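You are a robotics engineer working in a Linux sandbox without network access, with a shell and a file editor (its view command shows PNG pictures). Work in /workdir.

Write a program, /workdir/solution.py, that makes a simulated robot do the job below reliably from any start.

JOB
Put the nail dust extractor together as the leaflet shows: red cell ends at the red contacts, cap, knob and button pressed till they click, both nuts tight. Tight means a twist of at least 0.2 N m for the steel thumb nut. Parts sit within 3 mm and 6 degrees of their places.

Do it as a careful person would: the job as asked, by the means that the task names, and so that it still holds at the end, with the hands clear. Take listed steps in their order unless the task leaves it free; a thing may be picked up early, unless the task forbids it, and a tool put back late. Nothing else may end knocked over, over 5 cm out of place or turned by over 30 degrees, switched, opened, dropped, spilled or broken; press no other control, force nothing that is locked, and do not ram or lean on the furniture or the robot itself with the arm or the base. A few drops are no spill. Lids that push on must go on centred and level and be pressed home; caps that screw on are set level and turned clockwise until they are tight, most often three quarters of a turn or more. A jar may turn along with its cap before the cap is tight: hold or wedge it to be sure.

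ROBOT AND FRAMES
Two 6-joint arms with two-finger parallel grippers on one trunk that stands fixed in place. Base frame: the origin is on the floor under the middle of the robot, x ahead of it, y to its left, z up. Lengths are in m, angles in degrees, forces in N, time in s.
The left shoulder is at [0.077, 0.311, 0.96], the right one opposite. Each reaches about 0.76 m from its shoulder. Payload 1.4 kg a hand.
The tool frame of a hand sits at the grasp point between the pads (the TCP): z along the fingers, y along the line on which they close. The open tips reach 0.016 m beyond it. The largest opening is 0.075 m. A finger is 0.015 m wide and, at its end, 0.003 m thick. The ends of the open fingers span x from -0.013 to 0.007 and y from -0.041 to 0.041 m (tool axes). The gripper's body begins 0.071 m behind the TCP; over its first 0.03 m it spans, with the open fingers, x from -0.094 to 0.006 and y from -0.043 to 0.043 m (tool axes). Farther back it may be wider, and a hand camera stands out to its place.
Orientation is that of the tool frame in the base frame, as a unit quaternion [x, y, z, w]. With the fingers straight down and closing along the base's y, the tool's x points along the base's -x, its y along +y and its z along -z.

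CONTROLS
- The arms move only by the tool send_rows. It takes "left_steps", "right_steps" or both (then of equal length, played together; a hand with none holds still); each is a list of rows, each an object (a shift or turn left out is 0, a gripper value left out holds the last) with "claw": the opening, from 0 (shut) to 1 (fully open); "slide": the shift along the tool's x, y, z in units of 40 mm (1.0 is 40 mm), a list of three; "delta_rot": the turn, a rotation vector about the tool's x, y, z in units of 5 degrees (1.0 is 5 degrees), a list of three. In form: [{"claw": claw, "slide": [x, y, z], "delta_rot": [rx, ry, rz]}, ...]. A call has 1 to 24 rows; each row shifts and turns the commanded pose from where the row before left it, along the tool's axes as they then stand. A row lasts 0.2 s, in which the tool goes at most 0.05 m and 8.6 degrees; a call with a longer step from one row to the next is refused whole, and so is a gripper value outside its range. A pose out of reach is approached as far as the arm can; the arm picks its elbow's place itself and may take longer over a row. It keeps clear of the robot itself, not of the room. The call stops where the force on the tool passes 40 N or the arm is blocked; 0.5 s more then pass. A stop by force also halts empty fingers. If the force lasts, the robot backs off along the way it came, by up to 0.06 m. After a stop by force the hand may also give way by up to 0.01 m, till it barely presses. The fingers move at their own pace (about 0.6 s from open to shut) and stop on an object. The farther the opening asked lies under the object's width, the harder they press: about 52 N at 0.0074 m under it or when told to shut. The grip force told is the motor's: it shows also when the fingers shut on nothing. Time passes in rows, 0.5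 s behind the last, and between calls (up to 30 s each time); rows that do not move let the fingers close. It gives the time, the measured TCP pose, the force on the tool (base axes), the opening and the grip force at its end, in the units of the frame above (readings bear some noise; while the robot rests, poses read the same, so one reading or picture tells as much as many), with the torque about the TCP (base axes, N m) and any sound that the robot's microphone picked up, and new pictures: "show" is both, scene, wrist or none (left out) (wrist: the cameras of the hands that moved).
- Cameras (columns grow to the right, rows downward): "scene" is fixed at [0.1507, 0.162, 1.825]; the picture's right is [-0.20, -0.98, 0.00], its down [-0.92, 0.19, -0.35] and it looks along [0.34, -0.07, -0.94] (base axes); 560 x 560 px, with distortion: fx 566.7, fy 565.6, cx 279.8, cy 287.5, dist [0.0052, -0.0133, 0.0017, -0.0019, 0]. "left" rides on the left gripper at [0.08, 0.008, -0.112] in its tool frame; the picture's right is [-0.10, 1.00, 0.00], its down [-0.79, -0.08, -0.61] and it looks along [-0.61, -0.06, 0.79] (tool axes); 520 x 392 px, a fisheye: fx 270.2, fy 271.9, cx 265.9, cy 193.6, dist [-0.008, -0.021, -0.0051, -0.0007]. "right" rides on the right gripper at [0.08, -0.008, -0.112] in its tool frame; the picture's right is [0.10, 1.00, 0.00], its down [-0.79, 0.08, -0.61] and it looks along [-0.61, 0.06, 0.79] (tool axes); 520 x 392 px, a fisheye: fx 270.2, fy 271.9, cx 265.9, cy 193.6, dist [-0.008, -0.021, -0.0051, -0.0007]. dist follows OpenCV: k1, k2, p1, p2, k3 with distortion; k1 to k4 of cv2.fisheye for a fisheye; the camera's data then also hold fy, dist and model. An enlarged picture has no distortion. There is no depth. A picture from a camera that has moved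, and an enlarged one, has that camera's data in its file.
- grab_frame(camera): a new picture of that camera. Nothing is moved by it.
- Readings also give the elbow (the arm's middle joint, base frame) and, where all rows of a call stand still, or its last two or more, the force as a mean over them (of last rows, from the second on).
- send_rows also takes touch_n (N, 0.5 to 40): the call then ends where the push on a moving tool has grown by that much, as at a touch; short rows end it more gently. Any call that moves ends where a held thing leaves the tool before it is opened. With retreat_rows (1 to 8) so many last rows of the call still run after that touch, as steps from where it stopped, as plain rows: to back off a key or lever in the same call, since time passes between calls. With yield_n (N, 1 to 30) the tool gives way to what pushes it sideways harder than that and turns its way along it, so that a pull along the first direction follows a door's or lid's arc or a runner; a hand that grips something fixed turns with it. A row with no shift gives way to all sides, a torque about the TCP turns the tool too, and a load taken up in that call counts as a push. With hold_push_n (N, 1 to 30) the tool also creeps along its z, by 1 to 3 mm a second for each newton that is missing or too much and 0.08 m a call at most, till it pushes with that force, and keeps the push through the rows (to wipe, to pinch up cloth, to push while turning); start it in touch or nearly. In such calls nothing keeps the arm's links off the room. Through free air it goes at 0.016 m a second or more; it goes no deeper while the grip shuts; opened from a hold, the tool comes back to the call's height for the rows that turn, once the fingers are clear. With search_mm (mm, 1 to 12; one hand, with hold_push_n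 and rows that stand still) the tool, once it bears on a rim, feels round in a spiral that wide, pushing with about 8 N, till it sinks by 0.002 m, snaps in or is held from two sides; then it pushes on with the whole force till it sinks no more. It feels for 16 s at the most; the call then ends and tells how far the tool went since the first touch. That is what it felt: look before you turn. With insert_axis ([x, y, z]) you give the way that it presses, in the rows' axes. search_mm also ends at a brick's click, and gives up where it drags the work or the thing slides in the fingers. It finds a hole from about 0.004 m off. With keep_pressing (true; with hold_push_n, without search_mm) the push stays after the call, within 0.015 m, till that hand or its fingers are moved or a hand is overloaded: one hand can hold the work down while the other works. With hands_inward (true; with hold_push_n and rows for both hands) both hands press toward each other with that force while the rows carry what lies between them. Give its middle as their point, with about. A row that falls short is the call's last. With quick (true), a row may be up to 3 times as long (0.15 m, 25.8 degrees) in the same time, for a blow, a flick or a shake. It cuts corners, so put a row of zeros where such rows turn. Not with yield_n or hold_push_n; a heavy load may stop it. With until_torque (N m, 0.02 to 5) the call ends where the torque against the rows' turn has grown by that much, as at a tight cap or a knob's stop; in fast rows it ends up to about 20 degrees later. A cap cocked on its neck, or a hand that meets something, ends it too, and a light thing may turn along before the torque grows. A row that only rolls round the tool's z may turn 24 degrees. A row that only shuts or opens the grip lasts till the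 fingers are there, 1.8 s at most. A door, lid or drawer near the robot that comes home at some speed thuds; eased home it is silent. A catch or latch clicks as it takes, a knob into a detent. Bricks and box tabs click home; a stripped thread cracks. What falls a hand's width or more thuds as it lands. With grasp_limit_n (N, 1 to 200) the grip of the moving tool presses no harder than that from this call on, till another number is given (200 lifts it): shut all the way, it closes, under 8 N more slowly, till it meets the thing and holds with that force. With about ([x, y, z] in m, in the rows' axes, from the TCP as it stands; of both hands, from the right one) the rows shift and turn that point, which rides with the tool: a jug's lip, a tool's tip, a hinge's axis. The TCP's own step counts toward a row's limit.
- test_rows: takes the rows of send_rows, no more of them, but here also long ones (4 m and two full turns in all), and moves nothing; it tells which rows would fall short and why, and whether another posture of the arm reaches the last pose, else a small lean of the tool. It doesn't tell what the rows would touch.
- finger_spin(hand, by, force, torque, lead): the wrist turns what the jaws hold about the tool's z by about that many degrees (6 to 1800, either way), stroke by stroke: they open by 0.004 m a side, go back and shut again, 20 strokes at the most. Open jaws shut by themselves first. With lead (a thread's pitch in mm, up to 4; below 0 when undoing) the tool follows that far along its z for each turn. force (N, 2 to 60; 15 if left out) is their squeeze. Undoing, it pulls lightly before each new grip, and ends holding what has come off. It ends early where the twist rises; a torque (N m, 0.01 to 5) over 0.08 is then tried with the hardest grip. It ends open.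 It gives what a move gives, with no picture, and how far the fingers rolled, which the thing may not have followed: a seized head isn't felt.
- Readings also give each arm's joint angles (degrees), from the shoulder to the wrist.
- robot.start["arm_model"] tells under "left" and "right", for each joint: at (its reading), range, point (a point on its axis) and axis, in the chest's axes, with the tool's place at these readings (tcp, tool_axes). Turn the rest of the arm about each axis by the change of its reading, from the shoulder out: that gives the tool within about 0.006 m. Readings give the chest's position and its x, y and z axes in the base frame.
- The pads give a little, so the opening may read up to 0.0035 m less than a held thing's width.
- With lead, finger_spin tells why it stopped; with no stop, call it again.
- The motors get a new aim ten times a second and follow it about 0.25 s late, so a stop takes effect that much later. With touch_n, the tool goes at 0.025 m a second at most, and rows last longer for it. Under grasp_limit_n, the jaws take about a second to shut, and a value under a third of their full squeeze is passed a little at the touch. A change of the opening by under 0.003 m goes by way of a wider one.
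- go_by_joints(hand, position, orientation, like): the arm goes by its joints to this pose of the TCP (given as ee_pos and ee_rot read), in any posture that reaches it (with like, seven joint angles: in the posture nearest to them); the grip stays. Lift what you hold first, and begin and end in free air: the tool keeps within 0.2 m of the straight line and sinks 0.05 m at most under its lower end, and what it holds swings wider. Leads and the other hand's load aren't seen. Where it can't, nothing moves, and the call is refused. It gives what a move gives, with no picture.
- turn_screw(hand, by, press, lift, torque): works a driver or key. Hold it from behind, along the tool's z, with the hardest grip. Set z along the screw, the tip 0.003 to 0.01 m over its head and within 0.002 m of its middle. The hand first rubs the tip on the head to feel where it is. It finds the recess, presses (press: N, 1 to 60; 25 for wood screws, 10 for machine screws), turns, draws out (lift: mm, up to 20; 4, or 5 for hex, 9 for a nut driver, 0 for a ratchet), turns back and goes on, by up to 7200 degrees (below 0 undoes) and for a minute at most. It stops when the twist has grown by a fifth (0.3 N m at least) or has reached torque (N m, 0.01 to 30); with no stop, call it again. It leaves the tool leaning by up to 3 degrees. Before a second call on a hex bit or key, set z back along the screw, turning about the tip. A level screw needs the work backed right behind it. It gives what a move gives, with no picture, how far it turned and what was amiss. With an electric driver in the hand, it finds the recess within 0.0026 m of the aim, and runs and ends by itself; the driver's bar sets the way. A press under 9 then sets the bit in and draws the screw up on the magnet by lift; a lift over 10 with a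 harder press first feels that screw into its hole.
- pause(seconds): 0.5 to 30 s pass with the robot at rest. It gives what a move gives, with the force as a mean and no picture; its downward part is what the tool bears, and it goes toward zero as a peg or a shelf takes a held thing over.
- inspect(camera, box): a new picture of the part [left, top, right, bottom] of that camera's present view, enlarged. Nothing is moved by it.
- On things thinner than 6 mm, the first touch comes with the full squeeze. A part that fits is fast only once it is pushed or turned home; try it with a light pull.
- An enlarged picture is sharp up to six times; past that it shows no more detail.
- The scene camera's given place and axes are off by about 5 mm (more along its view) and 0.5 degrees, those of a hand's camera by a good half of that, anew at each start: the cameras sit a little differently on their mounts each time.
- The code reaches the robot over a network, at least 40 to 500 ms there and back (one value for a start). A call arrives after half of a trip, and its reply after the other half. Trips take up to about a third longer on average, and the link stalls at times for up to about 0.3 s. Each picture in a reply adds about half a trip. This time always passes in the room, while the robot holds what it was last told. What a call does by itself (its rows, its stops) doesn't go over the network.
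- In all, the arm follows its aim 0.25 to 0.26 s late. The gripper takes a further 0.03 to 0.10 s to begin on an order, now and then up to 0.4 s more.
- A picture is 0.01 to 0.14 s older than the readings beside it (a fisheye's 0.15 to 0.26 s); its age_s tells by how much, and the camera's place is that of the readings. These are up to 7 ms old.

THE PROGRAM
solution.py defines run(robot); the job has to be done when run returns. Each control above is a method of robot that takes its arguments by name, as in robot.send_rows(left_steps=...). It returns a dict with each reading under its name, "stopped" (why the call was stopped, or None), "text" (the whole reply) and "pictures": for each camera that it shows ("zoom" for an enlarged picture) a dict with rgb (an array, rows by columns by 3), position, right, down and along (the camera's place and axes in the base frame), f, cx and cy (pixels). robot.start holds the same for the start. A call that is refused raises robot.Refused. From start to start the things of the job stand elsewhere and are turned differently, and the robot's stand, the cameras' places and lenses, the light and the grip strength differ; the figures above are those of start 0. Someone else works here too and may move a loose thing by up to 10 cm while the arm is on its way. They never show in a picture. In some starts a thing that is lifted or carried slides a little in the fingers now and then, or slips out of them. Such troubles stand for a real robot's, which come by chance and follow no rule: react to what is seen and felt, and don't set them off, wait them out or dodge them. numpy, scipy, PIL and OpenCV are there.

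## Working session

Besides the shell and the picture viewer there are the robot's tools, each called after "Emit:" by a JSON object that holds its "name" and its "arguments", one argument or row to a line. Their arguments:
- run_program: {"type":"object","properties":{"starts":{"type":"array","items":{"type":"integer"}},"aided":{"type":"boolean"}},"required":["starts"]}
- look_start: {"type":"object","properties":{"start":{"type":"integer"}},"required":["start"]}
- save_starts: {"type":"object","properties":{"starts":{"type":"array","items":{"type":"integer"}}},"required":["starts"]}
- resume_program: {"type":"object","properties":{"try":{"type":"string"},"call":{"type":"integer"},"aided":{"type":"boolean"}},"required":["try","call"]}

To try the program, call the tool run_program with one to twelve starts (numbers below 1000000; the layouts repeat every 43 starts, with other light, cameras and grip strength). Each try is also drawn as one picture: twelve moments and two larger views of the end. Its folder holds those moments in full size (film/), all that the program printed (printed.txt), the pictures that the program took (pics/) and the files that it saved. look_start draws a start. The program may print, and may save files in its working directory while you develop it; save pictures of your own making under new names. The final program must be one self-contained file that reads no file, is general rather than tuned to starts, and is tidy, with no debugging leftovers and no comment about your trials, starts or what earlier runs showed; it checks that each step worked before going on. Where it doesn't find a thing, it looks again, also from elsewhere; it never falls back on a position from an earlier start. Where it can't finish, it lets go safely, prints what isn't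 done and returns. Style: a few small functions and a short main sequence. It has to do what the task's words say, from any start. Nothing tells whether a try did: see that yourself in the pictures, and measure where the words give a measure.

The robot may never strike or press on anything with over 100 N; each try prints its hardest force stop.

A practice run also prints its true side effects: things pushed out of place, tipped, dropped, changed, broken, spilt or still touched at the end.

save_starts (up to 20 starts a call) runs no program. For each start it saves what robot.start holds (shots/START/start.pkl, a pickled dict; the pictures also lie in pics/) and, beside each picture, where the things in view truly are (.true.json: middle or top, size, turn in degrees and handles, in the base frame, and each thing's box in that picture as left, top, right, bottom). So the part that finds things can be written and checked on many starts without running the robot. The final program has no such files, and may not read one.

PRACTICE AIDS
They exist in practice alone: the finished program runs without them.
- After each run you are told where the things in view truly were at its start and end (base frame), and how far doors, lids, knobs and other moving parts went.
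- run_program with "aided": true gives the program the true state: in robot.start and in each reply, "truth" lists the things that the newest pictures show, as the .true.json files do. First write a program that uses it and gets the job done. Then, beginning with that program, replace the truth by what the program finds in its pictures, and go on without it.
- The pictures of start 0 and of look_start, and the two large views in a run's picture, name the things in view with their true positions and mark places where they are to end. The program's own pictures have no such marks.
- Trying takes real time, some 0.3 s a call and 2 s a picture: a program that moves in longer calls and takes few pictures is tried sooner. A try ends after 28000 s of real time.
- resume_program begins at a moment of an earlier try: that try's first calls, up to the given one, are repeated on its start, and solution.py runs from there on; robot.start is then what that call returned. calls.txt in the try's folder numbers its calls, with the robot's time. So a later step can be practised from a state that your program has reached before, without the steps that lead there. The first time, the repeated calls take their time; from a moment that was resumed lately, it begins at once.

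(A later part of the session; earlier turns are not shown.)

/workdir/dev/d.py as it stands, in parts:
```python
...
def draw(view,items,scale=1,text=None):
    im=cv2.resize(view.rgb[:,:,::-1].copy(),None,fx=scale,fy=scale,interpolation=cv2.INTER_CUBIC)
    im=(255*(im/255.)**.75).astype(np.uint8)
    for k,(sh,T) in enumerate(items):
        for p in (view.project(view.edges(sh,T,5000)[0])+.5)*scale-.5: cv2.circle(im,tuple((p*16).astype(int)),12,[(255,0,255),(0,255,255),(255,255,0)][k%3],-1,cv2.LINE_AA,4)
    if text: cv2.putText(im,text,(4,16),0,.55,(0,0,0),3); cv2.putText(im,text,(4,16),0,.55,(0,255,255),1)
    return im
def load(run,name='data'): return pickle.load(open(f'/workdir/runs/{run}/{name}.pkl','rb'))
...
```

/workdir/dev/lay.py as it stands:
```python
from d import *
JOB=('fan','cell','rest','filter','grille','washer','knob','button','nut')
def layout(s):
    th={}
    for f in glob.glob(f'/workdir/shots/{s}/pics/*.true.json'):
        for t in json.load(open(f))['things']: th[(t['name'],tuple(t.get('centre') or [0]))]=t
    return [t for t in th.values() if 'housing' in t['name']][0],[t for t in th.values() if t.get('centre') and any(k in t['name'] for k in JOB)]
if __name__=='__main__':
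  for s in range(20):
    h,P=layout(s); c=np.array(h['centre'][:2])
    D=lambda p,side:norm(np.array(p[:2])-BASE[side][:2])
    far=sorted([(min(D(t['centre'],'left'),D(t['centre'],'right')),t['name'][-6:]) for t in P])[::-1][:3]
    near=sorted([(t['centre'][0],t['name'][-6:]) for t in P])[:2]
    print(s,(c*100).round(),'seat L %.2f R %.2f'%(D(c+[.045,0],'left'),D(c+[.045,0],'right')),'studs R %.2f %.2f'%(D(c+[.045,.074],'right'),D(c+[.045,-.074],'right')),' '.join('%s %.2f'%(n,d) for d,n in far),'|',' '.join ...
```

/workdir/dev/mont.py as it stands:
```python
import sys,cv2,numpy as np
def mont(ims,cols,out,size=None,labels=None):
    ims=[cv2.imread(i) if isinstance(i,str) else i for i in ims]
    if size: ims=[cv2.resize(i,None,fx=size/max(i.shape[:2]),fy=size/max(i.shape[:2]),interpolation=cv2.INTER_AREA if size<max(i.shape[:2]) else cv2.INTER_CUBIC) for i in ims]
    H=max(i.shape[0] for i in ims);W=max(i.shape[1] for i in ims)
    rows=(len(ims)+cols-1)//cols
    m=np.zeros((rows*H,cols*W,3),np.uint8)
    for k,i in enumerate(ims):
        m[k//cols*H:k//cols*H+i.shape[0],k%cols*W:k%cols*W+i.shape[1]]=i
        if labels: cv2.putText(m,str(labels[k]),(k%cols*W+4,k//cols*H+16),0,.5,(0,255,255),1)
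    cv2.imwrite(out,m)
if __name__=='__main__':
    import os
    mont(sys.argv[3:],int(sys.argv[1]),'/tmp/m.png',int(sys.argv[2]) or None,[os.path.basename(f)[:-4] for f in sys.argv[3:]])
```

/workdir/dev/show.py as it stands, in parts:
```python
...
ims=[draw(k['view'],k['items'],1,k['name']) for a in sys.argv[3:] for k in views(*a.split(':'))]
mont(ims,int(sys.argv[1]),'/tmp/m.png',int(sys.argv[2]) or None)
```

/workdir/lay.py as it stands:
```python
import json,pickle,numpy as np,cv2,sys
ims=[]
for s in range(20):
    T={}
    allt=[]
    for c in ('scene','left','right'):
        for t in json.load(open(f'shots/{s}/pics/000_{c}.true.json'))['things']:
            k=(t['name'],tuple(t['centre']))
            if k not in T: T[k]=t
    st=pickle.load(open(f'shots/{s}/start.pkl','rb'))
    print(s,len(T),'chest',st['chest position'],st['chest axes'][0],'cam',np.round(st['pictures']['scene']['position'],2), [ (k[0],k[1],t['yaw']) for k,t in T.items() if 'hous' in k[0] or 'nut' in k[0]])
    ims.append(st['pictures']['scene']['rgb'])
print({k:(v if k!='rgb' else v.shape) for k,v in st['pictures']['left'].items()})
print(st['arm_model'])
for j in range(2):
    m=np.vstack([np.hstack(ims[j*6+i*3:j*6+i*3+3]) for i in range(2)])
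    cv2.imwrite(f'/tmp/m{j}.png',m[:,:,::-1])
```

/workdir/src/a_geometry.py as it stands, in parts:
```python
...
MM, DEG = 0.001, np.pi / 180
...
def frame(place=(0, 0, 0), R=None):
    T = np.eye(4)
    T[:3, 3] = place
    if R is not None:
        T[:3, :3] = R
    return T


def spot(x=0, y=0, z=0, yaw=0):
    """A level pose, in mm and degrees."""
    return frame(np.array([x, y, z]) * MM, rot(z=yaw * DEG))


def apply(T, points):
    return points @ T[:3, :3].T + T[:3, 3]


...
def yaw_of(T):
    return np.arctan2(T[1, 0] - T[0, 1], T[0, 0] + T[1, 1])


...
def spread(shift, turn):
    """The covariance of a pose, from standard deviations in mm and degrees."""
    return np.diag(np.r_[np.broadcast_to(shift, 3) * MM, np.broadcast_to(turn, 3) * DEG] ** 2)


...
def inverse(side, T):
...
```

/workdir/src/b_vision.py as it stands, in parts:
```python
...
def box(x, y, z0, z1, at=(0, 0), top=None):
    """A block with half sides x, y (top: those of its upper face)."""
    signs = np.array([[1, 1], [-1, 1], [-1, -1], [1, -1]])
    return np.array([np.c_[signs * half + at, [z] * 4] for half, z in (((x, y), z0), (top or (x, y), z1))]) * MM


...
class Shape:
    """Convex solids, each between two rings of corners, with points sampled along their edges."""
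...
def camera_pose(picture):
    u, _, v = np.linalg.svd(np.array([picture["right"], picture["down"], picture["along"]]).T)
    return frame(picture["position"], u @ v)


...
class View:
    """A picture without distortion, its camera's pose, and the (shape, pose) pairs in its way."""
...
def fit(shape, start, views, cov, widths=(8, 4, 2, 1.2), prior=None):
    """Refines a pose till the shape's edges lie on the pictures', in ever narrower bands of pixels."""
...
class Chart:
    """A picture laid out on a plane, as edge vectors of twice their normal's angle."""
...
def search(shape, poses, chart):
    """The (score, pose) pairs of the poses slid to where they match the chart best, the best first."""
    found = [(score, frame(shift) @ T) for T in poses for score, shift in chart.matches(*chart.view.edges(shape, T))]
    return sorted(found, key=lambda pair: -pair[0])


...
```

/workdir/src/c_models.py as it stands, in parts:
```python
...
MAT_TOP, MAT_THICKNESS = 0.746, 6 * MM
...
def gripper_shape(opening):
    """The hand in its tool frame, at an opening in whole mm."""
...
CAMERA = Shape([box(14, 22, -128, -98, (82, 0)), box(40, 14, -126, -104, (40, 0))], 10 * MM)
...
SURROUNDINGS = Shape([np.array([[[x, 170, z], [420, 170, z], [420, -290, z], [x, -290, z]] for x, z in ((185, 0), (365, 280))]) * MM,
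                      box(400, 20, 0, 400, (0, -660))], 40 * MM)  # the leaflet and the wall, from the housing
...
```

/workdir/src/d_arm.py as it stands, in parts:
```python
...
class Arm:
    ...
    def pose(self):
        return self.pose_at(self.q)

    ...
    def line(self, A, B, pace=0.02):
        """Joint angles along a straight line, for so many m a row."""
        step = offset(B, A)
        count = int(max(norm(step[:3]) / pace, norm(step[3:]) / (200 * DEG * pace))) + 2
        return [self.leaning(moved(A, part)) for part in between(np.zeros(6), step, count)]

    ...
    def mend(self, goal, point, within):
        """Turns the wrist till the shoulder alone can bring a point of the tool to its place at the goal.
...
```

Emit:
{"name": "run_program", "arguments": {
  "starts": [7],
  "aided": true
}}

```text
start 7: the program ran to its end; ended at 172 s after 644 calls; force stops 0; side effects: none; picture: runs/013_start7/film.png
truly, at the start (base frame, m): extractor housing middle [0.469, 0.033, 0.798], turned -90.0 degrees; fan motor middle [0.291, 0.006, 0.766], turned 8.0 degrees; fan wheel middle [0.366, 0.393, 0.755], turned -156.0 degrees; battery cell middle [0.406, -0.182, 0.753], turned -90.0 degrees; battery cell middle [0.349, -0.182, 0.753], turned -90.0 degrees; wrist rest middle [0.307, -0.264, 0.766], turned 178.0 degrees; filter frame middle [0.532, 0.246, 0.756], turned -90.0 degrees; pleated filter middle [0.58, 0.456, 0.748], turned -87.0 degrees; pleated filter middle [0.488, -0.368, 0.753], turned 123.0 degrees; copper grille middle [0.546, -0.196, 0.758], turned -87.0 degrees; rubber washer middle [0.273, 0.067, 0.744], turned -4.0 degrees; rubber washer middle [0.282, -0.068, 0.744], turned -154.0 degrees; yellow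 fan cap middle [0.424, 0.201, 0.752], turned 90.0 degrees; speed knob middle [0.379, 0.201, 0.754], turned 90.0 degrees; power button middle [0.324, 0.238, 0.753], turned -170.0 degrees; steel thumb nut middle [0.406, -0.123, 0.752], turned 147.0 degrees
truly, at the end (base frame, m): extractor housing middle [0.469, 0.033, 0.798], turned -90.0 degrees; fan motor middle [0.291, 0.006, 0.766], turned 8.0 degrees; fan wheel middle [0.366, 0.393, 0.755], turned -156.0 degrees; battery cell middle [0.406, -0.182, 0.753], turned -90.0 degrees; battery cell middle [0.349, -0.182, 0.753], turned -90.0 degrees; wrist rest middle [0.307, -0.264, 0.766], turned 178.0 degrees; filter frame middle [0.532, 0.246, 0.756], turned -90.0 degrees; pleated filter middle [0.58, 0.456, 0.748], turned -87.0 degrees; pleated filter middle [0.488, -0.368, 0.753], turned 123.0 degrees; copper grille middle [0.546, -0.196, 0.758], turned -87.0 degrees; rubber washer middle [0.273, 0.067, 0.744], turned -4.0 degrees; rubber washer middle [0.282, -0.068, 0.744], turned -154.0 degrees; yellow fan cap middle [0.424, 0.201, 0.752], turned 90.0 degrees; speed knob middle [0.379, 0.201, 0.754], turned 90.0 degrees; power button middle [0.324, 0.238, 0.753], turned -170.0 degrees; steel thumb nut middle [0.406, -0.123, 0.752], turned 147.0 degrees
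```

```bash
cd /workdir; grep -E "BL|body |short |Error" runs/013_start7/log.txt | sed -E 's/ +/ /g' | cut -c1-330; cd dev; python - <<'E'
from d import *
o=load('013_start7','body')
import re,collections
print(collections.Counter(re.sub(r'-?[\d.]+','#',t)[:230] for T,t in o).most_common(8))
E
```

```text
18|2 BL 0 1 0.67 [-0.2 -1.46 3.05 -1.72 0.08 0.02] [2.12 0.3 1.16 0. 0.15 0.16]
20|2 BL 0 -1 0.67 [-0.01 -1.17 2.47 -1.45 0.09 0.04] [ 0.69 -0.81 1.07 0.01 0.17 -0.05]
22|3 BL 0 1 0.66 [-0.17 -1.16 2.44 -1.44 0.09 0.04] [1.38 0.37 1.05 0.01 0.18 0.11]
24|3 BL 0 -1 0.67 [-0.04 -1.13 2.39 -1.4 0.07 0.04] [ 0.89 -0.45 1.04 0.02 0.16 -0.02]
26|3 BL 1 1 0.68 [-0.11 -0.84 1.86 -1.08 0.16 0.08] [ 1.01 -0.37 1.18 -0.09 0.12 -0. ]
28|3 BL 1 -1 0.66 [-0.05 -0.73 1.72 -1.03 0.04 0. ] [ 1. -0.33 1.4 -0.01 0.06 0.04]
30|3 BL 1 1 0.68 [-0.19 -0.93 1.94 -1.15 0.13 0.04] [ 1.27 0.44 0.75 -0.02 0.19 0.13]
32|3 BL 1 -1 0.68 [-0.16 -0.89 1.98 -1.16 0.07 0.05] [ 1.63 0.31 1.24 -0.02 0.1 0.1 ]
34|3 BL 2 1 0.67 [-0.18 -1.3 2.77 -1.55 0.17 0.05] [ 1.81 -0.22 1.25 -0.09 0.15 0.09]
36|3 BL 2 -1 0.67 [-0.24 -0.93 2.02 -1.17 0.18 0.08] [ 1.58 0.48 1.1 -0.1 0.15 0.12]
38|3 BL 2 1 0.68 [-0.23 -1.59 3.3 -1.83 0.16 0.09] [ 2.31 0.21 1.13 -0.05 0.17 0.12]
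40|3 BL 2 -1 0.68 [-0.16 -1.03 2.17 -1.25 0.12 0.05] [ 1.29 0.17 0.87 -0.04 0.15 0.08]
42|3 BL 3 1 0.67 [-0.2 -0.87 1.87 -1.13 0.14 0.06] [ 1.1 0.61 0.91 -0.04 0.18 0.11]
44|4 BL 3 -1 0.67 [-0.17 -1.22 2.6 -1.48 0.1 0.03] [ 1.78 0.1 1.19 -0.03 0.14 0.12]
46|4 BL 3 1 0.68 [-0.24 -0.85 2.16 -1.09 0.15 0.09] [ 3.14 -0.24 2.39 -0.23 -0.12 0.12]
48|4 BL 3 -1 0.67 [-0.16 -1.06 2.29 -1.3 0.04 0.02] [1.89 0.31 1.14 0.01 0.08 0.13]
50|4 BL 4 1 0.67 [-0.15 -1.09 2.32 -1.36 0.02 0.05] [1.64 0.53 1.04 0.06 0.12 0.1 ]
52|4 BL 4 -1 0.67 [-0.04 -1.22 2.59 -1.51 0.06 0.08] [ 1.18 -0.49 1.15 0.04 0.14 -0.05]
54|4 BL 4 1 0.67 [-0.1 -1.11 2.35 -1.38 0.04 0.04] [1.34 0.04 1.02 0.05 0.14 0.06]
56|4 BL 4 -1 0.66 [-0.09 -1.01 2.15 -1.26 0.09 0.04] [ 1.08 -0.2 0.95 -0.01 0.15 0.04]
58|4 BL 5 1 0.66 [-0.06 -1.14 2.41 -1.4 0.05 0.09] [ 1.23 -0.3 1. 0.04 0.14 -0.04]
60|4 BL 5 -1 0.67 [-0.1 -1.11 2.33 -1.33 0.12 0.07] [ 1.27 -0.38 0.91 -0.03 0.16 0.01]
62|4 BL 5 1 0.68 [-0.14 -0.91 1.93 -1.13 0.06 0.11] [1.34 0.38 0.81 0.02 0.12 0.02]
64|5 BL 5 -1 0.68 [-0.13 -1.16 2.43 -1.42 0.07 0.1 ] [1.52 0.17 0.96 0.03 0.15 0.03]
641|6 body 576 200.15
643|6 short [0.2302, 0.3021, 0.8498] None 169.90 ["left hand out of reach, approached as far as the arm can: row 4 (row 4: the arm would meet the robot's body; short by 0.009 m and 0.0 degrees)"]
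644|6 short [0.3716, 0.3018, 0.8507] None 171.90 []
[("left hand would fall short: row # (row #: the arm would meet the robot's body; short by # m and # degrees; no clear posture reaches the last pose from here)", 393), ('every row is in reach', 125), ("left hand would fall short: row # (row #: the arm would meet the robot's body; short by # m and # degrees; no clear posture reaches the last pose from here; it does with the tool turned by [#, #, #] degrees about the base axes)", 31), ('left hand would fall short: row # (row #: joint # at its end (# is at the shoulder); short by # m and # degrees; no clear posture reaches the last pose from here)', 12), ('left hand would fall short: row # (row #: joint # at its end (# is at the shoulder); short by # m and # degrees; no clear posture reaches the last pose from here; it does with the tool turned by [#, #, #] degrees about the base ax', 10), ('left hand would fall short: row # (row #: joint #, # at its end (# is at the shoulder); short by # m and # degrees; no clear posture reaches the last pose from here)', 3), ("left hand would fall short: row # (row #: the arm would meet the robot's body; short by # m and # degrees; another posture of the arm reaches the last pose)", 2)]
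```

```bash
cd /workdir/dev; python - <<'E'
from d import *
import re
o=load('013_start7','body'); D=[]
for T,t in o:
    m=re.search(r"row 2: the arm would meet the robot's body; short by ([\d.]+) m and ([\d.]+)",t)
    if m: D.append((frame((0.1+float(m[1])-T[0,3],0,0))@T,float(m[2])))
free=[frame((0.1-T[0,3],0,0))@T for T,t in o if 'every' in t]
print(len(D),np.percentile([d for _,d in D],[50,90,100]),'free y',np.percentile([T[1,3] for T in free],[0,5,50]),'z',np.unique([round(T[2,3],2) for T in free],return_counts=True))
pickle.dump(([T for T,_ in D],free),open('/tmp/body.pkl','wb'))
import matplotlib
E
python - <<'E'
from d import *
D,free=pickle.load(open('/tmp/body.pkl','rb'))
P=np.vstack([gripper_shape(75).points,CAMERA.points]); im=np.full((900,1500,3),255,np.uint8)
for n,(Ts,col) in enumerate(((free,(0,160,0)),(D,(0,0,220)))):
  for T in Ts:
    p=apply(T,P); i=p[:,0].argmin(); c=p[i]; cam=i>=len(P)-len(CAMERA.points)
    cc=col if cam or n==0 else (220,0,0)
    cv2.circle(im,(int(c[0]*2000)+50,int((1.12-c[2])*2000)),3,cc,-1); cv2.circle(im,(int(c[0]*2000)+800,int((.7-c[1])*1000)),3,cc,-1)
for k in range(0,31,5):
    for x0 in (50,800): cv2.line(im,(x0+k*20,0),(x0+k*20,900),(200,200,200)); cv2.putText(im,str(k),(x0+k*20,15),0,.5,0)
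for z in range(70,112,5): cv2.putText(im,str(z),(0,int((1.12-z/100)*2000)),0,.5,0)
for y in range(-20,70,10): cv2.putText(im,str(y),(750,int((.7-y/100)*1000)),0,.5,0)
cv2.imwrite('/tmp/m.png',im)
E
```

```text
426 [0. 0. 0.] free y [-0.09 -0.01  0.49] z (array([0.76, 0.8 , 0.86, 0.93]), array([35, 11, 21, 58]))Traceback (most recent call last):
  File "<stdin>", line 10, in <module>
ModuleNotFoundError: No module named 'matplotlib'
```

View /tmp/m.png

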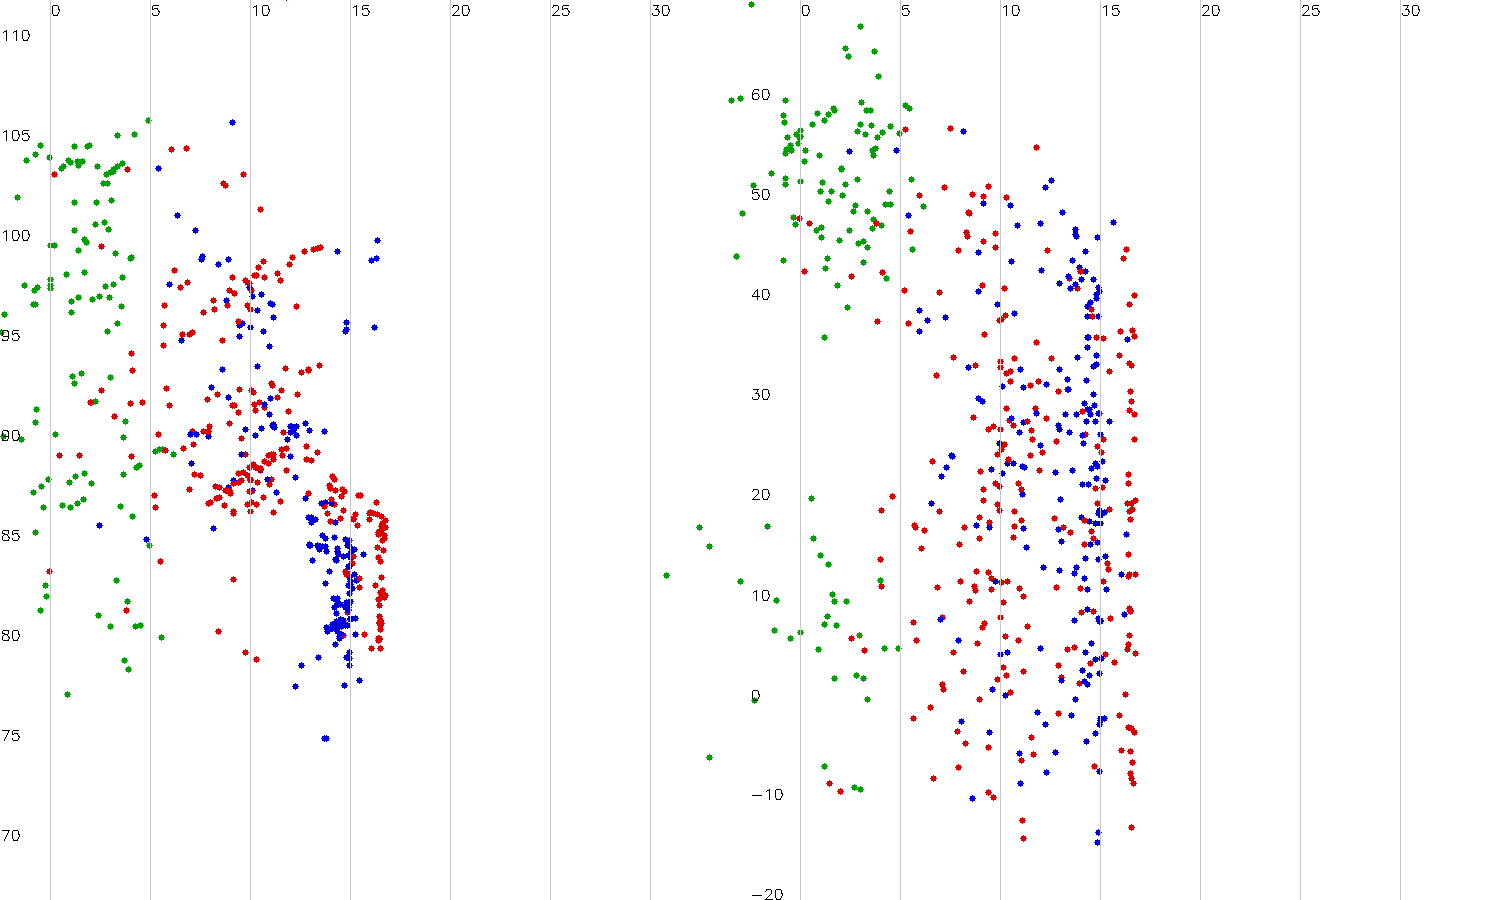

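```bash
cd /workdir/dev; cat > body.py <<'E'
from d import *
from scipy.optimize import least_squares
D,free=pickle.load(open('/tmp/body.pkl','rb')); D=np.array(D); free=np.array(free)
def gap(p,T):
    S=p[:-8].reshape(-1,4); x1,y1,z0,z1,r,zb,_,_=p[-8:]
    c=np.einsum('nij,kj->nki',T[:,:3,:3],S[:,:3])+T[:,None,:3,3]*1e3
    d=np.stack([c[...,0]-x1,np.abs(c[...,1])-y1,np.maximum(z0-c[...,2],c[...,2]-z1)],-1)
    deck=norm(np.maximum(d,0),axis=-1)+np.minimum(d.max(-1),0)
    e=np.stack([np.hypot(c[...,0]-60,c[...,1]-300)-r,c[...,2]-zb],-1)
    base=norm(np.maximum(e,0),axis=-1)+np.minimum(e.max(-1),0)
    return (np.minimum(deck,base)-S[:,3]).min(1)
best=None; rng=np.random.default_rng(0)
for k in range(12):
    p0=np.r_[80,0,-115,35, -44,0,-130,45, -44,0,-200,45, -44,30,-75,30, -44,-30,-75,30, -5,30,-5,15,-5,-30,-5,15, 140,420,800,850,50,990,0,0.]
    p1=p0+rng.normal(size=len(p0))*8*(k>0)
    f=lambda p:np.r_[gap(p,D),np.minimum(gap(p,free),0),(p-p0)*.05]
    r=least_squares(f,p1,loss='soft_l1',f_scale=2)
    if best is None or r.cost<best.cost: best=r
p=best.x; print(p[:-8].reshape(-1,4).round(),p[-8:].round()); g=gap(p,D); print(np.percentile(g,[0,2,10,50,90,98,100]),np.percentile(gap(p,free),[0,5]))
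for i in np.argsort(-g)[:8]: print(g[i].round(),D[i,:3,3],inverse('left',D[i])/DEG)
E
python body.py
```

```text
[[  87.    9. -120.   18.]
 [ -79.   -3.  -86.   44.]
 [ -43.   -1. -199.   47.]
 [   1.   44.  -82.    2.]
 [  -1.  -28.  -69.   12.]
 [  -0.   16.   -7.   11.]
 [  -1.  -21.   -1.    5.]] [ 162.  438.  777.  856.   55. 1008.    0.   -0.]
[-12.71  -9.28  -2.67  -0.04   2.73   8.9   33.91] [-2.4   4.35]
34.0 [0.14 0.37 0.93] [ 46.4  -18.73 133.57  73.36  -0.6    4.12]
20.0 [0.2  0.12 0.86] [-62.61 -25.7  158.45  12.36  22.17  28.41]
12.0 [0.18 0.37 0.93] [-21.06 -32.66 147.68  72.4   25.29 -73.04]
12.0 [ 0.2  -0.01  0.8 ] [-59.58  21.6  123.54  23.35 -27.59 -66.25]
12.0 [0.28 0.25 0.93] [ -9.25 -44.23 151.71  28.71  -8.96  -9.22]
10.0 [0.19 0.04 0.8 ] [-62.03  17.18 127.82  34.46  13.23  87.63]
10.0 [0.18 0.42 0.93] [  10.53  -38.63  146.69   67.05   17.97 -105.47]
9.0 [0.19 0.24 0.76] [-14.48  11.23 153.8   17.59  -1.29  26.23]
```

```bash
cd /workdir
cd dev; python - <<'E'
from d import *
from lay import layout
MAT=Shape([box(148.5,390,-6,0)],6*MM); ims=[]
for s in range(20):
    st=pickle.load(open(f'../shots/{s}/start.pkl','rb')); p=st['pictures']['scene']; h,_=layout(s)
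    K=np.array([[p['f'],0,p['cx']],[0,p.get('fy',p['f']),p['cy']],[0,0,1]]); K2=K.copy(); K2[1,1]=K[0,0]
    v=View(dict(p,rgb=cv2.undistort(p['rgb'],K,np.array(p['dist']),None,K2)),camera_pose(p))
    H=frame((*h['centre'][:2],MAT_TOP))
    f=search(MAT,[H@spot(yaw=y) for y in (-4,-2,0,2,4)],Chart(v,H,.52,4*MM))
    F=fit(MAT,f[0][1],[v],spread([10,10,1],[.1,.1,2]),(3,2,1.2))
    print(s,np.array(h['centre'][:2])*100,h['yaw'],'%.2f'%F.support,(F.pose[:2,3]-H[:2,3])*1e3,'%.1f'%(yaw_of(F.pose)/DEG))
    if s in (1,3,7,11,15,17): ims.append(draw(v,[(MAT,F.pose),(SURROUNDINGS,F.pose)],1,str(s)))
mont(ims,3,'/tmp/m.png',520)
E
```

```text
0 [56.3  2. ] -90.0 0.54 [-5.24  1.37] -0.2
1 [47.3 -1.8] -89.0 0.54 [-13.11   2.34] -0.1
2 [41.3  7. ] -90.0 0.63 [-0.14  7.55] 0.2
3 [53.  -5.8] -90.0 0.69 [-12.43  -4.61] 0.4
4 [41.3 -8. ] -90.0 0.58 [  2.93 -13.85] -0.1
5 [51.3  2. ] -90.0 0.45 [ 6.7  50.34] 0.0
6 [46.3  7. ] -90.0 0.51 [-3.43  7.84] -0.7
7 [46.9  3.3] -90.0 0.56 [-13.74  -5.48] -0.3
8 [46.3  7. ] -90.0 0.48 [4.48 1.08] -0.0
9 [41.3 -3. ] -90.0 0.49 [ -7.94 -13.13] -0.2
10 [36.3  2. ] -90.0 0.48 [15.63 22.75] 0.7
11 [36.7  7. ] -92.0 0.49 [80.5  -1.62] -0.3
12 [56.3 12. ] -90.0 0.66 [3.25 3.6 ] -0.3
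13 [41.3 -3. ] -90.0 0.53 [-2.84  3.72] 0.2
14 [46.3  7. ] -90.0 0.55 [-10.12  -3.6 ] -0.1
15 [52.  -0.5] -91.0 0.51 [-25.99  -0.  ] -0.6
16 [41.3 -3. ] -90.0 0.57 [-4.24 -6.27] -0.4
17 [52.5  2.6] 85.0 0.52 [-20.5   -6.08] -0.1
18 [42.9 -7.2] -90.0 0.62 [7.37 8.32] 0.3
19 [41.3  2. ] -90.0 0.52 [-76.21   1.17] -0.2
```

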